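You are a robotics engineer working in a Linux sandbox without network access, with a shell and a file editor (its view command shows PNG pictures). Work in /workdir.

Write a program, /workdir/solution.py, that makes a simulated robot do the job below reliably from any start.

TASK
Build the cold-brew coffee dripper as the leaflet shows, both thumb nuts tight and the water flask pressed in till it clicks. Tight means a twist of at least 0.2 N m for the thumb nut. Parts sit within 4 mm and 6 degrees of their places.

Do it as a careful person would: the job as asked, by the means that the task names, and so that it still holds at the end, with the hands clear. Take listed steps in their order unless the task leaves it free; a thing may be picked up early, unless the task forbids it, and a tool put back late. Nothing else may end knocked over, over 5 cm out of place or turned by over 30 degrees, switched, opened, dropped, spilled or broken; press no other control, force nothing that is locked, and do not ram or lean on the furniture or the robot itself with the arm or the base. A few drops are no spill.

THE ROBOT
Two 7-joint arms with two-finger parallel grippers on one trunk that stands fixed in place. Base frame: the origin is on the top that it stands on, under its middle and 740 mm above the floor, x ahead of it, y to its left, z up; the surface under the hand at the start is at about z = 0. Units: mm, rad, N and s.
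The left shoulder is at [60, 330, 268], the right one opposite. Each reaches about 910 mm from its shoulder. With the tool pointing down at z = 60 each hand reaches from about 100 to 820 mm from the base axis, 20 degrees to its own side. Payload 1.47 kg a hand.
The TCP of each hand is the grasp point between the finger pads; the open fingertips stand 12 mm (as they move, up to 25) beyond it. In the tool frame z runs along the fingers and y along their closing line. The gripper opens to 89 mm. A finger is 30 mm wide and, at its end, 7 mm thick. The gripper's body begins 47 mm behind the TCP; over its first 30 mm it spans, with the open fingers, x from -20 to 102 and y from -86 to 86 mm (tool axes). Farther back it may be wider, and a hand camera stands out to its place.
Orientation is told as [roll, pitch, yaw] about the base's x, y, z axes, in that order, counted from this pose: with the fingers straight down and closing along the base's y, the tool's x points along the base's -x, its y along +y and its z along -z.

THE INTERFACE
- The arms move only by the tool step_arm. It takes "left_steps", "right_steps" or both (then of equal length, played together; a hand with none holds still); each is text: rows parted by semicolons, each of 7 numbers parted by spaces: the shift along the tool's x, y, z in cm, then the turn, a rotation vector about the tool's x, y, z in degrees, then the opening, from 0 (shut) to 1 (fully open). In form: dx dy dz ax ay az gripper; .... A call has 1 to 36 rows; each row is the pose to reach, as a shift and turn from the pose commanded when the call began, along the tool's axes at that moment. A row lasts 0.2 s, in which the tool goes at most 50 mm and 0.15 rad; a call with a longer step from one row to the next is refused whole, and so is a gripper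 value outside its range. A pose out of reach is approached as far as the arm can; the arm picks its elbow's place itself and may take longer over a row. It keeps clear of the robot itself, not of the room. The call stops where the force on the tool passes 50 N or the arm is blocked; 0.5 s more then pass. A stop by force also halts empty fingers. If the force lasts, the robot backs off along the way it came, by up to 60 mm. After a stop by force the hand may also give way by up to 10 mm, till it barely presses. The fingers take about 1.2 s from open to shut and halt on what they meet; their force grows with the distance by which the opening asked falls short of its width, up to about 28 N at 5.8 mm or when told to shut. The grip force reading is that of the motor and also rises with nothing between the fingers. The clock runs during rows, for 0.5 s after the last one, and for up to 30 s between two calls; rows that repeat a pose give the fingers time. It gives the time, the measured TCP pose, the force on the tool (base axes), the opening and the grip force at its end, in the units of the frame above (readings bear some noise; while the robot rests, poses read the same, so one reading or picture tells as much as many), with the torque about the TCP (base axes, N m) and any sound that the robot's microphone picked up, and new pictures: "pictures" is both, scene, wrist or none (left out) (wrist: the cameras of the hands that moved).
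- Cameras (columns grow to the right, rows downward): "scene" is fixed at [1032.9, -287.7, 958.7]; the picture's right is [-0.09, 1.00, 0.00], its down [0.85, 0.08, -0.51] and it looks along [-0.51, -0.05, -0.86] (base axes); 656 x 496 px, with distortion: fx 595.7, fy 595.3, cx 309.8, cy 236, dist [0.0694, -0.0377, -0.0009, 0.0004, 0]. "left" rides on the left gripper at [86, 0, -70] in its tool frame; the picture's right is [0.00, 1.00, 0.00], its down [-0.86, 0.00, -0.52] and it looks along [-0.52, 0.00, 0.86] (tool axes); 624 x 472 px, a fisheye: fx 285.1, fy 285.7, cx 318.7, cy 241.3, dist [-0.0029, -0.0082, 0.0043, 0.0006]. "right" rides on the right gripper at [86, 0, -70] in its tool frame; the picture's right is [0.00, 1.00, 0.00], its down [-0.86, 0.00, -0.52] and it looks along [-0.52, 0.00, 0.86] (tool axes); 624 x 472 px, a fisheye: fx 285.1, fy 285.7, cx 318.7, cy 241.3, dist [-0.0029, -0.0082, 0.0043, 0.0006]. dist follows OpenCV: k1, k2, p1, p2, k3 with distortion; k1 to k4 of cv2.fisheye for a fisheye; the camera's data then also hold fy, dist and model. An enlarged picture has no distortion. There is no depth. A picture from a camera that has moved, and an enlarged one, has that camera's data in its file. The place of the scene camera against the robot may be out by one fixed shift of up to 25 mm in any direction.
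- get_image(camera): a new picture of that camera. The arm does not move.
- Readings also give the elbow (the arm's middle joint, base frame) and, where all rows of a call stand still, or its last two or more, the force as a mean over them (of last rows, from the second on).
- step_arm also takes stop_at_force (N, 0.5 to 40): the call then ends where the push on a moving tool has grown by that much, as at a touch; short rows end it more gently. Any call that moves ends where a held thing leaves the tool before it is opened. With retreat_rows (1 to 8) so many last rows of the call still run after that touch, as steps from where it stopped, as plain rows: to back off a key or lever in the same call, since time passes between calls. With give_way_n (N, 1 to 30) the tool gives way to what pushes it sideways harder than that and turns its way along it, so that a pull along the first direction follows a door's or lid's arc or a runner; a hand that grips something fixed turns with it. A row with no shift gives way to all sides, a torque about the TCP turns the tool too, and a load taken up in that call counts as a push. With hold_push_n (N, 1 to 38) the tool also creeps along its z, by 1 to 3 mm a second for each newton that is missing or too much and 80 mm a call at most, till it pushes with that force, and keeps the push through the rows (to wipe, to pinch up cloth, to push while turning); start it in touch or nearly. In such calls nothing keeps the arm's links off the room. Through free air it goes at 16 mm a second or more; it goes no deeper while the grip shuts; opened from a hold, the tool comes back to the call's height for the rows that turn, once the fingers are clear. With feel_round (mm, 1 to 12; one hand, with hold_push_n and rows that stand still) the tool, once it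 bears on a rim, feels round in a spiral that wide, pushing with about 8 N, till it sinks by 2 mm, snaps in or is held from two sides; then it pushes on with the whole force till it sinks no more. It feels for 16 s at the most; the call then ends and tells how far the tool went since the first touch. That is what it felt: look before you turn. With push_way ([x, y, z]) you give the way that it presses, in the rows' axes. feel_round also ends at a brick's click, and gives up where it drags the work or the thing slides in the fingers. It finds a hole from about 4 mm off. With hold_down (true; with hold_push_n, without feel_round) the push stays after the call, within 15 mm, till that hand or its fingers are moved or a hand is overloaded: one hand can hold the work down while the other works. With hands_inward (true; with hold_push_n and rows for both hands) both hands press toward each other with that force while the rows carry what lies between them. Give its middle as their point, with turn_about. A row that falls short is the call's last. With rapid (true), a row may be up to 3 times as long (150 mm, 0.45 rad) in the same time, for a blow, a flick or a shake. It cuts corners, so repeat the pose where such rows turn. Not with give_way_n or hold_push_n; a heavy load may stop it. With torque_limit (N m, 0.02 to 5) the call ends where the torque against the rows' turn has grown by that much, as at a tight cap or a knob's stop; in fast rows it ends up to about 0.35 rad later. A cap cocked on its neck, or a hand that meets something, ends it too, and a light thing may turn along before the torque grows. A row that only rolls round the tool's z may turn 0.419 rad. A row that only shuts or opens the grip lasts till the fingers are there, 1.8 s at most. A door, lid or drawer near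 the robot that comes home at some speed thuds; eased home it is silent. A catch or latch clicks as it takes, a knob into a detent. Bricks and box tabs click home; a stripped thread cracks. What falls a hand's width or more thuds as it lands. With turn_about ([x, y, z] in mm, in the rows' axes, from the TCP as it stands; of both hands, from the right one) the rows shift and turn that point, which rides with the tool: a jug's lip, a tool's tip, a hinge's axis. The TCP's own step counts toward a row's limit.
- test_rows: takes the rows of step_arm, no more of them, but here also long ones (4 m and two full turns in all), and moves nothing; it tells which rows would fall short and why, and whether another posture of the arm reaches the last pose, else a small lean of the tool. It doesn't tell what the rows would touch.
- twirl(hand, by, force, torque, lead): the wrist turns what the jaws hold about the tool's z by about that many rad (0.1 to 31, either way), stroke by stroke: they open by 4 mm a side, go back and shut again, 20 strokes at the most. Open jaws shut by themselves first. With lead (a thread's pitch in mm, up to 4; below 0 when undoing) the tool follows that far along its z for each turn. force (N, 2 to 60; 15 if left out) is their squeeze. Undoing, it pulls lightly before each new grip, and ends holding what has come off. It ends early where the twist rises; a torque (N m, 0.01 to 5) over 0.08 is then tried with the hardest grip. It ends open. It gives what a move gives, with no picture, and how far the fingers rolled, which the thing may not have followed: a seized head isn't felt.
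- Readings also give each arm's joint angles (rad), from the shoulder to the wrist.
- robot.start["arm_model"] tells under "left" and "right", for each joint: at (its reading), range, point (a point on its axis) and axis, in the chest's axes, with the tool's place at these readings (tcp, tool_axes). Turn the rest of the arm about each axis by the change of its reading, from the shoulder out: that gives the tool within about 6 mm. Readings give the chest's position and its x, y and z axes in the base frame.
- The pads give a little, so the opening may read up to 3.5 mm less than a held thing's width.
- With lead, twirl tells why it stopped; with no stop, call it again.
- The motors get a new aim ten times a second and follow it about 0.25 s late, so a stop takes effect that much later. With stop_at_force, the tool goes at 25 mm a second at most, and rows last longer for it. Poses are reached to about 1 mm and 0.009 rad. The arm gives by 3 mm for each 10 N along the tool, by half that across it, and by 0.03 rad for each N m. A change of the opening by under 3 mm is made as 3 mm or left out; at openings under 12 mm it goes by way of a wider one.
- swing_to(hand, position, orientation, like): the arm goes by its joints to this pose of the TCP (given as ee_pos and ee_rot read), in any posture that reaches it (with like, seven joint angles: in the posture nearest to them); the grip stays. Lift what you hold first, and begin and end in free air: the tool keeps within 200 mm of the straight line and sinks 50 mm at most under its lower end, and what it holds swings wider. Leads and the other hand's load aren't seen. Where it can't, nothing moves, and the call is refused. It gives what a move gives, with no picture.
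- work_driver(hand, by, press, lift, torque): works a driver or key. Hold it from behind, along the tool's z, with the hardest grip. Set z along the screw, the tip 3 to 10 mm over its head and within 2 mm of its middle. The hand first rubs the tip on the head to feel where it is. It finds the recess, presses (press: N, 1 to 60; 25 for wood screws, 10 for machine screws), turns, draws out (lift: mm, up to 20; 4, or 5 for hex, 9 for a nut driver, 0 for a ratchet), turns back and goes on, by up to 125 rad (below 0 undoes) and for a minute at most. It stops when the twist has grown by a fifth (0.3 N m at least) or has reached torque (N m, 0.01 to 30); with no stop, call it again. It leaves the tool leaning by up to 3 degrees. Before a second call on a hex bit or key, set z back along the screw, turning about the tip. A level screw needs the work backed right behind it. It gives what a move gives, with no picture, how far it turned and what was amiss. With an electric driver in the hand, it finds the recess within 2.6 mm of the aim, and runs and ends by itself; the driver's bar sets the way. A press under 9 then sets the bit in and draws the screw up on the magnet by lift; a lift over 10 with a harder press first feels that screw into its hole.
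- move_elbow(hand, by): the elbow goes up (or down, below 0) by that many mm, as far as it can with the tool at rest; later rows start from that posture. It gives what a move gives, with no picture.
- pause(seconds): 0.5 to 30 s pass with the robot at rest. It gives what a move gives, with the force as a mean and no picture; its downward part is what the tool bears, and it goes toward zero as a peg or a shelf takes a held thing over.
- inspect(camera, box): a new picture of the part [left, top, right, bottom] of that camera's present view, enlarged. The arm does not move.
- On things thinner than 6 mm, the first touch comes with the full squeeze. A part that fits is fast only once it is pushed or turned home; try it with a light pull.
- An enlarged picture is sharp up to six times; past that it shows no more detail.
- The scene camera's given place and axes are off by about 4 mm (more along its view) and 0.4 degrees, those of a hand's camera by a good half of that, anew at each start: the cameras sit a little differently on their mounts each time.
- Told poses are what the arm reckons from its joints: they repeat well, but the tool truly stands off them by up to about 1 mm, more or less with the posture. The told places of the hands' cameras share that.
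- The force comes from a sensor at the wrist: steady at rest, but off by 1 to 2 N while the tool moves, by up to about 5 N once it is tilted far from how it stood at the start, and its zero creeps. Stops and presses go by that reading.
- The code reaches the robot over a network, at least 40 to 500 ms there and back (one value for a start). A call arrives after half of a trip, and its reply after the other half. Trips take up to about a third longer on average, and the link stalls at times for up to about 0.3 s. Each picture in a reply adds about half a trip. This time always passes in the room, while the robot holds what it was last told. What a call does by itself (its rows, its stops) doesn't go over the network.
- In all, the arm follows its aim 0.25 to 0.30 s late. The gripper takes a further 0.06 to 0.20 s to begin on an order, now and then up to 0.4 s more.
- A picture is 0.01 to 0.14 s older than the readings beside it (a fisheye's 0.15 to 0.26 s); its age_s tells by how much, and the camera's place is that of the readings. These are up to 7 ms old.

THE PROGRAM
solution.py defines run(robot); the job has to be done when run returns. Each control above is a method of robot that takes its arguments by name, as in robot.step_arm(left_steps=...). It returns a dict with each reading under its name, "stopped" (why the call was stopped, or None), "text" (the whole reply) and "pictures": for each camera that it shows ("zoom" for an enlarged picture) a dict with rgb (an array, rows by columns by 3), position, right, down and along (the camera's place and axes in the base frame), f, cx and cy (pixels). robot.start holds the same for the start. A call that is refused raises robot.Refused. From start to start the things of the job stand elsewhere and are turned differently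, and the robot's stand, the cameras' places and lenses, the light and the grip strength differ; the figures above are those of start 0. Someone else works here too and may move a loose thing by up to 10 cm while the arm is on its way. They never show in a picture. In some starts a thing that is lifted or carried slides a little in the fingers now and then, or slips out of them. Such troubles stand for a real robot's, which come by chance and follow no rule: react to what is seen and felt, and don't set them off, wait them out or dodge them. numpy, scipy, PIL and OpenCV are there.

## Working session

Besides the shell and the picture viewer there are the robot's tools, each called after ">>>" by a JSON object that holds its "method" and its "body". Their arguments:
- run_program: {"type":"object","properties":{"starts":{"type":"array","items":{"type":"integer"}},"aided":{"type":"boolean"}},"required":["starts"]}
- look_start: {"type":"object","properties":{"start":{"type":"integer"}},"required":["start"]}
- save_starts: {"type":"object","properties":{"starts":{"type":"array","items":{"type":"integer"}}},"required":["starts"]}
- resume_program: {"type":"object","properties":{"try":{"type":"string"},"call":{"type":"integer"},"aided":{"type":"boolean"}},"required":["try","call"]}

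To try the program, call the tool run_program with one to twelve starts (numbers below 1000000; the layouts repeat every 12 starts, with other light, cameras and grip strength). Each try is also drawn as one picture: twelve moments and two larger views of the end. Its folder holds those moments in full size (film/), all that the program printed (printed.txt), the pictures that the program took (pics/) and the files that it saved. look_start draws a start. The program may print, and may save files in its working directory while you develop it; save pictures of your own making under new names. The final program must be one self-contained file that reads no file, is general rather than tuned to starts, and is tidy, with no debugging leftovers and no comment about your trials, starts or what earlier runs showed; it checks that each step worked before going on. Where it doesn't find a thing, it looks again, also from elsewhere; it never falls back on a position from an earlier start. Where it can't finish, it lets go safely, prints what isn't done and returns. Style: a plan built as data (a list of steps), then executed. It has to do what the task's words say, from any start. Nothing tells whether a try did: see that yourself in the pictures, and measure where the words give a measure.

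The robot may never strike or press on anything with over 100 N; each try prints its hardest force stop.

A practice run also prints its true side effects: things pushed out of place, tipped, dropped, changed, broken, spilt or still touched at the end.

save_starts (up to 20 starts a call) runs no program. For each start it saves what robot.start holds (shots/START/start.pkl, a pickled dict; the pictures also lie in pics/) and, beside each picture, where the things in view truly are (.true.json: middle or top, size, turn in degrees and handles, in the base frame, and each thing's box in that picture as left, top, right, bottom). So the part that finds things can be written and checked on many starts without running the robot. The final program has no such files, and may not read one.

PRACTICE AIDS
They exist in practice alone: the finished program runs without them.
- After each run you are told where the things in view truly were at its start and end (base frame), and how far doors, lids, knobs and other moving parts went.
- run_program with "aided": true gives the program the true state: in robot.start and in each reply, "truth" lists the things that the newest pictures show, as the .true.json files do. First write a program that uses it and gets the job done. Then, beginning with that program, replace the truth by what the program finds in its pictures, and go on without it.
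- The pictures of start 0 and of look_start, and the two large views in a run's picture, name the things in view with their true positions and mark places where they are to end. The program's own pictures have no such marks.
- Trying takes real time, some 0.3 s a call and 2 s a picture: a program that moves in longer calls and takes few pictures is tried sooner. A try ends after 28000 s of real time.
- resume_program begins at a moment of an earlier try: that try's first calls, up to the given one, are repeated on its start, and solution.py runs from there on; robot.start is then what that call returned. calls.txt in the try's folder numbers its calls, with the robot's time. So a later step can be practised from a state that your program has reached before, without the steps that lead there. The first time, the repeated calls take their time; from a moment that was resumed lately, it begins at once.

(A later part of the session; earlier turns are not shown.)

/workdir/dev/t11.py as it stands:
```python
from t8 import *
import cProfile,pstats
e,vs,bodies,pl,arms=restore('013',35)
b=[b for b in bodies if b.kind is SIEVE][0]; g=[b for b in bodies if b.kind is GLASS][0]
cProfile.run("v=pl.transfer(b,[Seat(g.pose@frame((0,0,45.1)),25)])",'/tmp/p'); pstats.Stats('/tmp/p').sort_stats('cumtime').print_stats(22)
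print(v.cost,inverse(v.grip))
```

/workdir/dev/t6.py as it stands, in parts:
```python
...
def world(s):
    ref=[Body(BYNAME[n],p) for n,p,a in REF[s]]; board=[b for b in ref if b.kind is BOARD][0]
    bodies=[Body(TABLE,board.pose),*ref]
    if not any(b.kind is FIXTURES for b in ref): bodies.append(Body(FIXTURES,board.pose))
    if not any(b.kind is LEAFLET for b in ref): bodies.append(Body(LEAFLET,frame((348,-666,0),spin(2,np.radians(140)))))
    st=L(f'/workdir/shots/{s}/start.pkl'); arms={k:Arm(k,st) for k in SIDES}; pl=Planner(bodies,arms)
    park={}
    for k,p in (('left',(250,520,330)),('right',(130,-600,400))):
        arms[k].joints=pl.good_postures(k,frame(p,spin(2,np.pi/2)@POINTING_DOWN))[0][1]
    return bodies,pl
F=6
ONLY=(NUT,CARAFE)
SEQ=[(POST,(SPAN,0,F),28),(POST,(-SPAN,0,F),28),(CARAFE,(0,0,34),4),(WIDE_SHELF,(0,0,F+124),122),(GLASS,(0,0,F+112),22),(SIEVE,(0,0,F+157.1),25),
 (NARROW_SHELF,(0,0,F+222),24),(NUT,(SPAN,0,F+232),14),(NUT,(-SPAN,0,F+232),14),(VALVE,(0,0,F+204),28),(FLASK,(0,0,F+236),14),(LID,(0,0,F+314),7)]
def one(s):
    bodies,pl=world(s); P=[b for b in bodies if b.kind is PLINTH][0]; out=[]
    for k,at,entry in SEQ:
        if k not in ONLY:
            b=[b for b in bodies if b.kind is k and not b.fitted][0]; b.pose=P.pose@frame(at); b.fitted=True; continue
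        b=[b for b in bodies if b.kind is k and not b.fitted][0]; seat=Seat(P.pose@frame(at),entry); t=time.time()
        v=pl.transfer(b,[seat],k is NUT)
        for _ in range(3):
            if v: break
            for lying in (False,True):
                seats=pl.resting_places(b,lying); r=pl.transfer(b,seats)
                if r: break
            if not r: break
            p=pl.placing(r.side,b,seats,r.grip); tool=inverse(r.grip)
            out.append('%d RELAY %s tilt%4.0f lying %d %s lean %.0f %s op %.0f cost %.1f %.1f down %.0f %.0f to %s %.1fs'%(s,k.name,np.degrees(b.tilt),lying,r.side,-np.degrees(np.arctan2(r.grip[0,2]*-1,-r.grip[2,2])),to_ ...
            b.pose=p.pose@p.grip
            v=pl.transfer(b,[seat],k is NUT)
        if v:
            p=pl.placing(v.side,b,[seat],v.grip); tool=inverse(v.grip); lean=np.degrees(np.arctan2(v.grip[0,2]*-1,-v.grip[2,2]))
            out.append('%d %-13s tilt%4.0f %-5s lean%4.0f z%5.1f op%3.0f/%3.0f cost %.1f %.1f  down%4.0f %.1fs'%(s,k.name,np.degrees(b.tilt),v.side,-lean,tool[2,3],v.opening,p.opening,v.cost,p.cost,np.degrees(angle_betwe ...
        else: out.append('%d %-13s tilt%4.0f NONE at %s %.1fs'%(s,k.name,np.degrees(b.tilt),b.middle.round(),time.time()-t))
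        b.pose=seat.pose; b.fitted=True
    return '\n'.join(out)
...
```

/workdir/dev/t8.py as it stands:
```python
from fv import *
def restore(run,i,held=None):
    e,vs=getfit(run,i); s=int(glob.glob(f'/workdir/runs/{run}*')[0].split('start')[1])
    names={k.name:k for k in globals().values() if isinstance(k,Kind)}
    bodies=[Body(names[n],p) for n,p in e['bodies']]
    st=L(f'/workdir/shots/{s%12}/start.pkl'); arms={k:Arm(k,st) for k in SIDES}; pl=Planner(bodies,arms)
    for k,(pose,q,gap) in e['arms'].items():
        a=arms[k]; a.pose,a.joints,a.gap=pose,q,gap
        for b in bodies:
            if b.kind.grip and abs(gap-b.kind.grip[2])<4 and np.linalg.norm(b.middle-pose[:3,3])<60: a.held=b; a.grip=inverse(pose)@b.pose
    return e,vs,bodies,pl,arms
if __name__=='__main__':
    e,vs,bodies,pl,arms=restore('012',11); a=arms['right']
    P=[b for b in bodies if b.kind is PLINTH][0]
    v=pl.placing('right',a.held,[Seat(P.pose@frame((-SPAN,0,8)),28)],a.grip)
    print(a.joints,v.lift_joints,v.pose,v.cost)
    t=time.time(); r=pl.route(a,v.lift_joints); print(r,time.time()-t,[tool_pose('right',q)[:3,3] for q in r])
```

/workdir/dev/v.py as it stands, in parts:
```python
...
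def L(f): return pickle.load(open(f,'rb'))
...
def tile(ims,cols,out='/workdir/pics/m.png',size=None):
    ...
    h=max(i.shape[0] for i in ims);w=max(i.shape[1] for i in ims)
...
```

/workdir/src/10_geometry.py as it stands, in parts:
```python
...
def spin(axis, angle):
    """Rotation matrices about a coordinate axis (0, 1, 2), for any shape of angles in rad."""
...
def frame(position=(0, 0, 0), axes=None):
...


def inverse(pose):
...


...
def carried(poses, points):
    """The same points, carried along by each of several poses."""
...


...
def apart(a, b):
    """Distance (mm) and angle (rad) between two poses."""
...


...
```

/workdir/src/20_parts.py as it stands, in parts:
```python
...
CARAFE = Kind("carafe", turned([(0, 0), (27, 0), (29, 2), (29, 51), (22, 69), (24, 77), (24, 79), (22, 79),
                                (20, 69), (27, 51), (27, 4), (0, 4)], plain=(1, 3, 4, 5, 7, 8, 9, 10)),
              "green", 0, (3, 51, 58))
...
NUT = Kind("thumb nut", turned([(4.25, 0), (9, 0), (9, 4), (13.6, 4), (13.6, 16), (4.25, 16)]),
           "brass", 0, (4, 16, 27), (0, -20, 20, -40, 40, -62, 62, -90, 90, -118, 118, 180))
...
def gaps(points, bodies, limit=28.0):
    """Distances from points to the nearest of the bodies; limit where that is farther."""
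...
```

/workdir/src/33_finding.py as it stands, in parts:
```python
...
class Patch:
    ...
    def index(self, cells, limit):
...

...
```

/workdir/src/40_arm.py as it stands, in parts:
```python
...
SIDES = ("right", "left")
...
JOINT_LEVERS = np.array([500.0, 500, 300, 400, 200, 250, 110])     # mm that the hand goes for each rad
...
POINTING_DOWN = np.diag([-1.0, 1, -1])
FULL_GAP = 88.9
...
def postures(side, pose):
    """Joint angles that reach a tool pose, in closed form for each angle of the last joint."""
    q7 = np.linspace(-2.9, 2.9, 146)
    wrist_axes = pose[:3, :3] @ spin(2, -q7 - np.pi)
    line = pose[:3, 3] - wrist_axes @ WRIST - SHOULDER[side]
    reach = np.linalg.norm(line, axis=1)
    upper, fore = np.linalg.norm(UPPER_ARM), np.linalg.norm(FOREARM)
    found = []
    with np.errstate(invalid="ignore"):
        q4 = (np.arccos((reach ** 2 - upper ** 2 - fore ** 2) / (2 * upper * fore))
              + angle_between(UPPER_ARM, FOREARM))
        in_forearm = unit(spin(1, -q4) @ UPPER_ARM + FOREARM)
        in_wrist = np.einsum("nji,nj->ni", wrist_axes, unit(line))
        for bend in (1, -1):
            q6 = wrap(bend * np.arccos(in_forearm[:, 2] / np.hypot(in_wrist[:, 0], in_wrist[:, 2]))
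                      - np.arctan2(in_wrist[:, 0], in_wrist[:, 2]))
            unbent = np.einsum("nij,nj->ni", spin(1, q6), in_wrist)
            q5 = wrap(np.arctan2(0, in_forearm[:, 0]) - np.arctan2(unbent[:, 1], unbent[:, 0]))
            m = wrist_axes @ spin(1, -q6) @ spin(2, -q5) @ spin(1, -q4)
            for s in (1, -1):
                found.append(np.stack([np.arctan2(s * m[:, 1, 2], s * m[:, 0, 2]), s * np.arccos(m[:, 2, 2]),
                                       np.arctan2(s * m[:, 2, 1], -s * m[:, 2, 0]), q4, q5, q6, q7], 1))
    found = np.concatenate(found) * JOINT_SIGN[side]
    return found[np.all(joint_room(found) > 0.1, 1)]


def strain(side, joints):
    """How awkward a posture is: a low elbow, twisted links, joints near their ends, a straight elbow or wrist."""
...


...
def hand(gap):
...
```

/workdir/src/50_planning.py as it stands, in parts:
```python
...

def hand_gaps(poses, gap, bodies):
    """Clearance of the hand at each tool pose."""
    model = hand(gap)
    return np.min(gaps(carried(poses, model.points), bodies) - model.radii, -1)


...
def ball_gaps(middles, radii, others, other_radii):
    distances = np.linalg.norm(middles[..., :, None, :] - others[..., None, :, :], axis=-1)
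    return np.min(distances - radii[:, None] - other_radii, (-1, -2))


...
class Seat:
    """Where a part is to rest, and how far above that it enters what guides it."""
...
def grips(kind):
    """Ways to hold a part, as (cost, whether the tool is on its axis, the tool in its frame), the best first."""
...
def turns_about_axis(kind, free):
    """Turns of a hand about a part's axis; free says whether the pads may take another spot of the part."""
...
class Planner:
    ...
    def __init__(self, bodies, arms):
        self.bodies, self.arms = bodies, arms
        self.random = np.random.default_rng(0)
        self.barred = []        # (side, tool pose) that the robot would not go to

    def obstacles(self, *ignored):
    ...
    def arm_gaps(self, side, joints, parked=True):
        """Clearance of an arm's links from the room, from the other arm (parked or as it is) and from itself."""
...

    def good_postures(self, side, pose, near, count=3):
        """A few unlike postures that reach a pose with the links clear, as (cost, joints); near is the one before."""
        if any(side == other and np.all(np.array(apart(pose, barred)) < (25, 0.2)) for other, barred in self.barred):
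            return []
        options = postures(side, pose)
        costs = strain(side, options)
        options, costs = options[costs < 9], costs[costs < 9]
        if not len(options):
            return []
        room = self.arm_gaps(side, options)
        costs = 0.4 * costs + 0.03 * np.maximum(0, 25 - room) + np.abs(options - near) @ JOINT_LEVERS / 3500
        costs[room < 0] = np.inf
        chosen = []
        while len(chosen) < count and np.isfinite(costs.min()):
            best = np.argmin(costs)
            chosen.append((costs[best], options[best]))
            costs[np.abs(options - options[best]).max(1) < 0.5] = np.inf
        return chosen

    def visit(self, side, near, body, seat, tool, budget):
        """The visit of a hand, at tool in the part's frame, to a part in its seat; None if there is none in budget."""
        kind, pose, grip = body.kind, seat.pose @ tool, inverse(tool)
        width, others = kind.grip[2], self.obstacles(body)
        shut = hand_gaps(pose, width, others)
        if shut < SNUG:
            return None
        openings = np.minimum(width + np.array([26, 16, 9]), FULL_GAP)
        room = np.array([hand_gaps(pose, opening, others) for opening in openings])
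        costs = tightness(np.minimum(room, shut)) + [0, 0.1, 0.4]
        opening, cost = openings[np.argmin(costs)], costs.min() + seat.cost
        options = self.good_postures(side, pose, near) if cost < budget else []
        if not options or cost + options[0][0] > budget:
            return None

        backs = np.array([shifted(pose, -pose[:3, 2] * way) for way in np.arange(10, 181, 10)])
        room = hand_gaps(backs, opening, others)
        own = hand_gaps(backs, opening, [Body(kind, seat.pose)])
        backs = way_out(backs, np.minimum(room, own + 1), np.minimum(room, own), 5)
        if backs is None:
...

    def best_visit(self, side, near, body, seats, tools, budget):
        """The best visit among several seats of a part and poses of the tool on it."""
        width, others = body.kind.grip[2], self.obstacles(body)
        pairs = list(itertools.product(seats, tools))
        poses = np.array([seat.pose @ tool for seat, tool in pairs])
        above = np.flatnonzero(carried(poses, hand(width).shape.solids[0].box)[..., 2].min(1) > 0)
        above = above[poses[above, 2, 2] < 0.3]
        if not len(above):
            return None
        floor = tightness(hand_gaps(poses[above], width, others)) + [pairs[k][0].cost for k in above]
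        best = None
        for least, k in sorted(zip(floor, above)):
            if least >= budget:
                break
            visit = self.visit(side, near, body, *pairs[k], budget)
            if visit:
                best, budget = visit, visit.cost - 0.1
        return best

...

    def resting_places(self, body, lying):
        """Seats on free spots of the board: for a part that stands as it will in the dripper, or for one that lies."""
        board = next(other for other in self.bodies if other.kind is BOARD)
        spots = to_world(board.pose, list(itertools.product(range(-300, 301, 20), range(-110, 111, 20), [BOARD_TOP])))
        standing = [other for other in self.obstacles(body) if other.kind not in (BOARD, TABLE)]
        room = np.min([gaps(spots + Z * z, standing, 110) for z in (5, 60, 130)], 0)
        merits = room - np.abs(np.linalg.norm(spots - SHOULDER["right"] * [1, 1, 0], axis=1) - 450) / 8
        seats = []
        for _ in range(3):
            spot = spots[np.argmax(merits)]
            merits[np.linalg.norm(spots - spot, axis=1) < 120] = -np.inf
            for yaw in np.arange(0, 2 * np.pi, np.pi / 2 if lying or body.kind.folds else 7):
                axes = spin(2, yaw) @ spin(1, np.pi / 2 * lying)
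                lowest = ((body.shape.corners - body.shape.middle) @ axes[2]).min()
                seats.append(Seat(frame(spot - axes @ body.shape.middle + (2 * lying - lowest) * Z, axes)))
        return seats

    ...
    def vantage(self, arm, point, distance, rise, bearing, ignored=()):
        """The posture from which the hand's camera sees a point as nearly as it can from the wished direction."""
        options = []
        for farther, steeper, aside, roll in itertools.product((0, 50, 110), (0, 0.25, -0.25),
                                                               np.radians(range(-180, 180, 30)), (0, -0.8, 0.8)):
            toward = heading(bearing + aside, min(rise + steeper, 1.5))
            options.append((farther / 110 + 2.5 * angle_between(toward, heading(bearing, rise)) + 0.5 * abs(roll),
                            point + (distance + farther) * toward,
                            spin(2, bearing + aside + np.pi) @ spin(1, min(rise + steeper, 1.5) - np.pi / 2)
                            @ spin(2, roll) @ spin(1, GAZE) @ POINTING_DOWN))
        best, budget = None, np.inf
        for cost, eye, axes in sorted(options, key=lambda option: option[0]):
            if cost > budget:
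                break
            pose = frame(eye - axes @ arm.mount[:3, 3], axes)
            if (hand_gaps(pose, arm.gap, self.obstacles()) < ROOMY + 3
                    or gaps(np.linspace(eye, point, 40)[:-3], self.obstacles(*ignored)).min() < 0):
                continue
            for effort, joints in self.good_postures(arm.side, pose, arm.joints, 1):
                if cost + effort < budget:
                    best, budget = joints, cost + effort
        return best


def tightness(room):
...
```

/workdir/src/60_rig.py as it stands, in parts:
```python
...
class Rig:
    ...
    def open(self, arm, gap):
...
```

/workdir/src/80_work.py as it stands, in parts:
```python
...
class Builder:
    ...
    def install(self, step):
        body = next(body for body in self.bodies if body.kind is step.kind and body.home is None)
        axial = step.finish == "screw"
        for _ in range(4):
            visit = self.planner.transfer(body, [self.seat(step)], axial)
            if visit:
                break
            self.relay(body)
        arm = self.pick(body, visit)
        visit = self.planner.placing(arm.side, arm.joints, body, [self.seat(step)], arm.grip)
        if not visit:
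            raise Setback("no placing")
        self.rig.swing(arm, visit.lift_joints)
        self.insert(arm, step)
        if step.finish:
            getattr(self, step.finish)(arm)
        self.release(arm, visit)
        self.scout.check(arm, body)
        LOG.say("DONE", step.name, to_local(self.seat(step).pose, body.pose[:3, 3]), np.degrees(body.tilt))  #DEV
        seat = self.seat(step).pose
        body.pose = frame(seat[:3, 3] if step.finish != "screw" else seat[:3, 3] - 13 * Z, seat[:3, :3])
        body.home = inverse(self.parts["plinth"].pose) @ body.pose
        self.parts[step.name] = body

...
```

```bash
cd /workdir; python3 - <<'EOF'
s=open('src/50_planning.py').read()
s=s.replace('''    distances = np.linalg.norm(middles[..., :, None, :] - others[..., None, :, :], axis=-1)
    return np.min(distances - radii[:, None] - other_radii, (-1, -2))
''','''    squares = (np.sum(middles ** 2, -1)[..., :, None] + np.sum(others ** 2, -1)[..., None, :]
               - 2 * middles @ others.swapaxes(-1, -2))
    return np.min(np.sqrt(np.abs(squares)) - radii[:, None] - other_radii, (-1, -2))
''')
s=s.replace('''def hand_gaps(poses, gap, bodies):
    """Clearance of the hand at each tool pose."""
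    model = hand(gap)
    return np.min(gaps(carried(poses, model.points), bodies) - model.radii, -1)
''','''def hand_gaps(poses, gap, bodies, stride=1):
    """Clearance of the hand at each tool pose; a stride makes it rough and quick."""
    model = hand(gap)
    return np.min(gaps(carried(poses, model.points[::stride]), bodies) - model.radii[::stride], -1)
''')
i=s.index('    def good_postures'); j=s.index('        chosen = []\n        while len(chosen) < count')
s=s[:i]+'''    def efforts(self, side, pose):
        """The postures that reach a pose, and what each costs."""
        options = postures(side, pose)
        costs = 0.4 * strain(side, options) + np.abs(options - self.arms[side].joints) @ JOINT_LEVERS / 3500
        return options[costs < 4.5], costs[costs < 4.5]

    def least_efforts(self, side, poses):
        """About the least that reaching each pose costs."""
        least = []
        for pose, key in zip(poses, np.round(poses * [9, 9, 9, 0.04]).astype(int)):
            key = side, key.tobytes(), self.arms[side].joints.tobytes()
            if key not in self.remembered:
                self.remembered[key] = self.efforts(side, pose)[1].min(initial=99) if pose[2, 2] < 0.3 else 99
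            least.append(self.remembered[key])
        return np.array(least)

    def good_postures(self, side, pose, count=3):
        """A few unlike postures that reach a pose with the links clear, as (cost, joints)."""
        options, costs = self.efforts(side, pose)
        if not len(options) or any(side == other and np.all(np.array(apart(pose, barred)) < (25, 0.2))
                                   for other, barred in self.barred):
            return []
        room = self.arm_gaps(side, options)
        costs = np.where(room > 0, costs + 0.02 * np.maximum(0, 25 - room), np.inf)
'''+s[j:]
s=s.replace("        self.barred = []","        self.remembered = {}\n        self.barred = []")
s=s.replace("def visit(self, side, near, body, seat, tool, budget):","def visit(self, side, body, seat, tool, budget):")
s=s.replace("self.good_postures(side, pose, near) if cost","self.good_postures(side, pose) if cost")
s=s.replace("self.good_postures(arm.side, pose, arm.joints, 1)","self.good_postures(arm.side, pose, 1)")
i=s.index('    def best_visit'); j=s.index('    def resting_places')
s=s[:i]+'''    def prospects(self, side, body, seats, tools, budget):
        """The pairs of a seat and a pose of the tool on a part that may be within budget, as (least cost, pair)."""
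        pairs = list(itertools.product(seats, tools))
        poses = (np.array([seat.pose for seat in seats])[:, None] @ tools).reshape(-1, 4, 4)
        least = self.least_efforts(side, poses) + np.repeat([seat.cost for seat in seats], len(tools))
        cheap = np.flatnonzero(least < budget)
        if len(cheap):
            least[cheap] += tightness(hand_gaps(poses[cheap], body.kind.grip[2], self.obstacles(body), 7))
        return [(least[k], pairs[k]) for k in np.argsort(least) if least[k] < budget]

    def best_visit(self, side, body, prospects, budget):
        best = None
        for least, (seat, tool) in prospects:
            visit = self.visit(side, body, seat, tool, budget) if least < budget else None
            if visit:
                best, budget = visit, visit.cost - 0.15
        return best

    def placing(self, side, body, seats, grip, budget=9.0):
        """The best way to set a part down that is held with this grip."""
        tools = turns_about_axis(body.kind, False) @ inverse(grip)
        return self.best_visit(side, body, self.prospects(side, body, seats, tools, budget), budget)

    def transfer(self, body, seats, axial=False, budget=8.0):
        """The best way to take a part up so that it can be set in one of the seats."""
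        best = None
        for (cost, on_axis, tool), side in itertools.product(grips(body.kind), SIDES):
            tools, spent = turns_about_axis(body.kind, True) @ tool, cost + self.arms[side].reluctance
            for choice in tools[:, None] if body.kind.folds == 2 else [tools]:
                if (axial and not on_axis) or spent > budget - 0.4:
                    continue
                picks = self.prospects(side, body, [Seat(body.pose)], choice, budget - spent)
                places = picks and self.prospects(side, body, seats, turns_about_axis(body.kind, False) @ choice[0],
                                                  budget - spent - picks[0][0])
                place = places and self.best_visit(side, body, places, budget - spent - picks[0][0])
                pick = place and self.best_visit(side, body, picks, budget - spent - place.cost)
                if pick:
                    best, budget = pick, spent + pick.cost + place.cost - 0.2
        return best

'''+s[j:]
open('src/50_planning.py','w').write(s)
s=open('src/80_work.py').read()
s=s.replace("self.planner.placing(arm.side, arm.joints, body,","self.planner.placing(arm.side, body,")
open('src/80_work.py','w').write(s)
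s=open('src/40_arm.py').read()
s=s.replace("np.linspace(-2.9, 2.9, 146)","np.linspace(-2.9, 2.9, 84)")
open('src/40_arm.py','w').write(s)
s=open('dev/t6.py').read()
s=s.replace("b.fitted=True","b.home=1").replace("not b.fitted","b.home is None").replace("F=6\n","F=8\n")
s=s.replace("arms[k].joints=pl.good_postures(k,frame(p,spin(2,np.pi/2)@POINTING_DOWN))[0][1]","arms[k].joints=arms[k].rest if k=='left' else np.array([0,0,0.2,1.6,0,1.5,0])")
s=s.replace("ONLY=(NUT,CARAFE)","ONLY=[k for k,*_ in SEQ]")
open('dev/t6.py','w').write(s)
EOF
cd dev; python3 t11.py | cut -c1-150 | tail -33 | head -20; python3 t6.py 9 5
```

```text
   Ordered by: cumulative time
   List reduced from 229 to 22 due to restriction <22>

   ncalls  tottime  percall  cumtime  percall filename:lineno(function)
        1    0.000    0.000    5.719    5.719 {built-in method builtins.exec}
        1    0.000    0.000    5.719    5.719 <string>:1(<module>)
        1    0.013    0.013    5.719    5.719 <string>:1206(transfer)
     3042    0.024    0.000    4.213    0.001 <string>:1003(hand_gaps)
     3070    0.744    0.000    4.060    0.001 <string>:422(gaps)
       46    0.003    0.000    3.784    0.082 <string>:1193(best_visit)
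      910    0.026    0.000    3.781    0.004 <string>:1144(visit)
    10440    0.032    0.000    1.474    0.000 <string>:270(distance)
   256125    1.154    0.000    1.154    0.000 {method 'reduce' of 'numpy.ufunc' objects}
    22830    0.734    0.000    1.051    0.000 <string>:121(__call__)
      261    0.015    0.000    0.917    0.004 <string>:1183(prospects)
    12542    0.198    0.000    0.767    0.000 <string>:151(distance)
    10288    0.094    0.000    0.576    0.000 <string>:183(distance)Traceback (most recent call last):
  File "/workdir/dev/t6.py", line 14, in <module>
    ONLY=[k for k,*_ in SEQ]
                        ^^^
NameError: name 'SEQ' is not defined
```

```bash
cd /workdir; python3 - <<'EOF'
s=open('src/50_planning.py').read()
s=s.replace("width + np.array([26, 16, 9]), FULL_GAP)","width + np.array([26, 16, 9, 5]), FULL_GAP)").replace("+ [0, 0.1, 0.4]","+ [0, 0.1, 0.4, 1.2]")
open('src/50_planning.py','w').write(s)
s=open('dev/t6.py').read()
s=s.replace("ONLY=[k for k,*_ in SEQ]\n","").replace("def one(s):","ONLY=[k for k,*_ in SEQ]\ndef one(s):")
open('dev/t6.py','w').write(s)
EOF
cd dev; python3 t6.py 9 5; cat > t12.py <<'EOF'
from sv import *
ims=[]
for s in range(0,24,3):
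    st=L(f'/workdir/shots/{s}/start.pkl')
    ims+=[st['pictures'][c]['rgb'] for c in ('scene','right','left')]
tile(ims,6,size=320)
EOF
python3 t12.py
```

```text
9 post          tilt  90 right lean -65 z110.6 op 42/ 42 cost 1.3 0.3  down  25 0.6s
9 post          tilt  90 right lean -65 z110.6 op 42/ 42 cost 1.5 0.3  down  25 0.5s
9 carafe        tilt   7 right lean -45 z 41.1 op 84/ 84 cost 0.6 0.4  down  38 0.5s
9 wide shelf    tilt   1 right lean   0 z 18.6 op 89/ 89 cost 1.1 0.3  down   1 3.3s
9 grounds glass tilt  90 right lean -75 z 48.0 op 81/ 81 cost 1.0 0.5  down  21 3.5s
9 sieve         tilt   1 right lean   0 z 52.2 op 42/ 42 cost 0.3 0.7  down   1 6.3s
9 narrow shelf  tilt   0 right lean   0 z 22.3 op 80/ 80 cost 0.5 0.3  down   0 0.6s
9 RELAY thumb nut tilt 179 lying 1 right lean -118 [-9.  0. 24.] op 43 cost 2.2 0.8 down 61 28 to [ 505. -163.   44.] 5.3s
9 RELAY thumb nut tilt  90 lying 0 right lean 62 [-7.  0. 26.] op 53 cost 2.1 1.7 down 28 62 to [ 477. -147.   38.] 22.1s
9 thumb nut     tilt   0 right lean   0 z 30.5 op 53/ 53 cost 1.2 0.5  down   0 24.5s
9 RELAY thumb nut tilt 178 lying 1 right lean -118 [-9.  0. 24.] op 43 cost 4.0 0.8 down 60 28 to [ 505. -163.   44.] 8.6s
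9 RELAY thumb nut tilt  90 lying 0 right lean 62 [-7.  0. 26.] op 53 cost 2.1 1.7 down 28 62 to [ 477. -147.   38.] 23.9s
9 thumb nut     tilt   0 right lean   0 z 30.5 op 53/ 53 cost 1.2 0.4  down   0 26.2s
9 valve         tilt   1 right lean   0 z 55.5 op 68/ 68 cost 0.4 0.7  down   1 2.0s
9 flask         tilt  92 right lean -45 z 71.4 op 84/ 84 cost 0.8 0.1  down  47 0.7s
9 lid           tilt  15 right lean -30 z 39.5 op 46/ 46 cost 1.1 0.4  down  33 8.9s
5 post          tilt  90 right lean -65 z110.6 op 42/ 42 cost 1.4 0.3  down  25 0.6s
5 post          tilt  90 right lean -65 z110.6 op 42/ 42 cost 1.3 0.3  down  25 0.5s
5 carafe        tilt  90 right lean -30 z 54.2 op 67/ 84 cost 2.3 0.5  down  64 4.3s
5 wide shelf    tilt   0 right lean   0 z 18.6 op 89/ 89 cost 1.1 0.3  down   0 3.8s
5 grounds glass tilt   0 right lean   0 z 59.7 op 81/ 81 cost 0.4 0.3  down   0 0.4s
5 sieve         tilt  14 right lean   0 z 52.2 op 42/ 42 cost 0.4 0.7  down  14 6.9s
5 narrow shelf  tilt   0 right lean   0 z 22.3 op 80/ 80 cost 0.5 0.3  down   0 0.6s
5 thumb nut     tilt   1 right lean   0 z 30.5 op 53/ 53 cost 0.7 0.5  down   1 1.1s
5 thumb nut     tilt   2 right lean   0 z 30.5 op 53/ 53 cost 0.6 0.4  down   2 0.7s
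5 valve         tilt  67 right lean -60 z 57.5 op 68/ 68 cost 0.6 0.4  down  26 7.0s
5 flask         tilt  91 right lean -90 z 56.9 op 84/ 84 cost 0.8 0.4  down  30 1.9s
5 lid           tilt  16 right lean -30 z 39.5 op 46/ 46 cost 1.1 0.4  down  30 6.7s
```

View /workdir/pics/m.png

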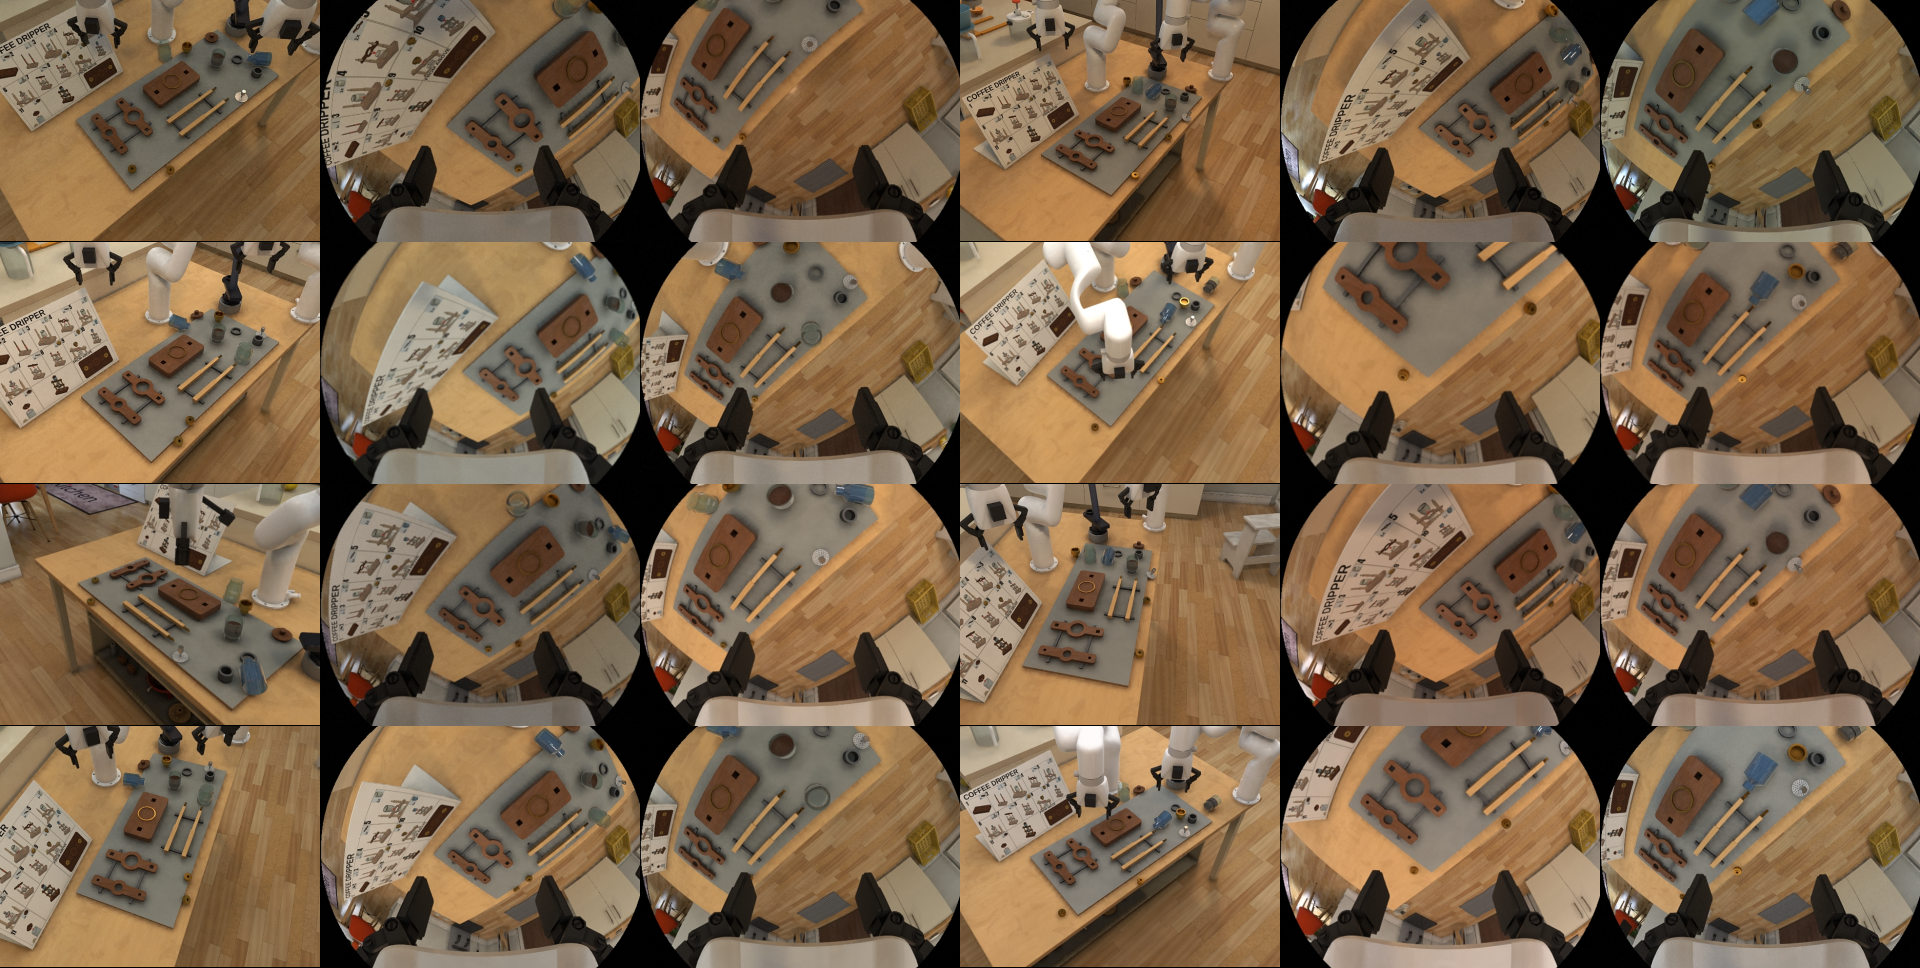

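```bash
cd /workdir && ls -la . src dev && wc -l src/*.py
```

```text
.:
total 164
drwxr-xr-x  8 agent agent   4096 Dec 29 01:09 .
drwxr-xr-x 22 root  root    4096 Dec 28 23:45 ..
-rwxr-xr-x  1 agent agent    173 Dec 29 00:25 build.sh
drwxr-xr-x  2 agent agent   4096 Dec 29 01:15 dev
-rwxr-xr-x  1 agent agent    314 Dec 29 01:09 lg
drwxr-xr-x  2 agent agent   4096 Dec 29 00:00 pics
drwxr-xr-x 24 agent agent   4096 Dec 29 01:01 runs
drwxr-xr-x 26 agent agent   4096 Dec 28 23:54 shots
-rw-r--r--  1 agent agent 115507 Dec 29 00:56 solution.py
drwxr-xr-x  2 agent agent   4096 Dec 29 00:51 src
drwxr-xr-x  3 agent agent   4096 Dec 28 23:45 start0
-rw-r--r--  1 agent agent    385 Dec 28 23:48 tt.py

dev:
total 2156
drwxr-xr-x 2 agent agent    4096 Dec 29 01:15 .
drwxr-xr-x 8 agent agent    4096 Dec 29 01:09 ..
-rw-r--r-- 1 agent agent    1951 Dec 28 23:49 base.py
-rw-r--r-- 1 agent agent     278 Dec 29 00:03 cal0r.pkl
-rw-r--r-- 1 agent agent    1464 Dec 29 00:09 cal7.pkl
-rw-r--r-- 1 agent agent 1981164 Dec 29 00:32 col.pkl
-rw-r--r-- 1 agent agent    2673 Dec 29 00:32 col.py
-rw-r--r-- 1 agent agent    1326 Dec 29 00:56 fake.py
-rw-r--r-- 1 agent agent     966 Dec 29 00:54 fv.py
-rw-r--r-- 1 agent agent     892 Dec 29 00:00 grid.py
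-rw-r--r-- 1 agent agent    3490 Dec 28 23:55 kin.py
-rw-r--r-- 1 agent agent     972 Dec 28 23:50 leaf.py
-rw-r--r-- 1 agent agent    5441 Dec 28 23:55 lib0.py
-rw-r--r-- 1 agent agent    1869 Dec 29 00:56 log.py
-rw-r--r-- 1 agent agent     641 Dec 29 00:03 m1.py
-rw-r--r-- 1 agent agent    1070 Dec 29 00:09 m2.py
-rw-r--r-- 1 agent agent    3002 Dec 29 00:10 m3.py
-rw-r--r-- 1 agent agent    2108 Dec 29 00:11 m4.py
-rw-r--r-- 1 agent agent     819 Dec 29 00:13 m5.py
-rw-r--r-- 1 agent agent    3382 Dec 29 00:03 meas.py
-rw-r--r-- 1 agent agent     221 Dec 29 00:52 mkref.py
-rw-r--r-- 1 agent agent     718 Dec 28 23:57 mont.py
-rw-r--r-- 1 agent agent     974 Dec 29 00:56 quick.py
-rw-r--r-- 1 agent agent   33309 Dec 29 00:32 ref.pkl
-rw-r--r-- 1 agent agent    1602 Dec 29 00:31 ref.py
-rw-r--r-- 1 agent agent   27851 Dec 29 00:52 refdata.py
-rw-r--r-- 1 agent agent    2674 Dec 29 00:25 survey0.py
-rw-r--r-- 1 agent agent    2010 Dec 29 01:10 sv.py
-rw-r--r-- 1 agent agent     620 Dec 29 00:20 t1.py
-rw-r--r-- 1 agent agent     701 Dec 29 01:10 t10.py
-rw-r--r-- 1 agent agent     337 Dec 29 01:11 t11.py
-rw-r--r-- 1 agent agent     181 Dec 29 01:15 t12.py
-rw-r--r-- 1 agent agent     822 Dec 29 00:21 t2.py
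-rw-r--r-- 1 agent agent     930 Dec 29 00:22 t3.py
-rw-r--r-- 1 agent agent     758 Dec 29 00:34 t4.py
-rw-r--r-- 1 agent agent    1905 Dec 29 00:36 t5.py
-rw-r--r-- 1 agent agent    2910 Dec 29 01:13 t6.py
-rw-r--r-- 1 agent agent     459 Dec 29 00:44 t7.py
-rw-r--r-- 1 agent agent    1024 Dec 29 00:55 t8.py
-rw-r--r-- 1 agent agent     425 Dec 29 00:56 t9.py
-rw-r--r-- 1 agent agent    1297 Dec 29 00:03 v.py

src:
total 116
drwxr-xr-x 2 agent agent  4096 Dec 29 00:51 .
drwxr-xr-x 8 agent agent  4096 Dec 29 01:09 ..
-rw-r--r-- 1 agent agent   270 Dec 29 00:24 00_head.py
-rw-r--r-- 1 agent agent 12698 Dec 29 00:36 10_geometry.py
-rw-r--r-- 1 agent agent  5580 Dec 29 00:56 20_parts.py
-rw-r--r-- 1 agent agent  9857 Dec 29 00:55 30_vision.py
-rw-r--r-- 1 agent agent 11255 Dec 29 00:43 33_finding.py
-rw-r--r-- 1 agent agent  8087 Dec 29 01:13 40_arm.py
-rw-r--r-- 1 agent agent 18238 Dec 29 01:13 50_planning.py
-rw-r--r-- 1 agent agent  6631 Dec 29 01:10 60_rig.py
-rw-r--r-- 1 agent agent  5843 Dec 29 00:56 70_scout.py
-rw-r--r-- 1 agent agent  6511 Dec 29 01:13 80_work.py
-rw-r--r-- 1 agent agent   904 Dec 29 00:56 90_plan.py
   12 src/00_head.py
  314 src/10_geometry.py
  109 src/20_parts.py
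  189 src/30_vision.py
  205 src/33_finding.py
  165 src/40_arm.py
  335 src/50_planning.py
  152 src/60_rig.py
  117 src/70_scout.py
  139 src/80_work.py
   19 src/90_plan.py
 1756 total
```

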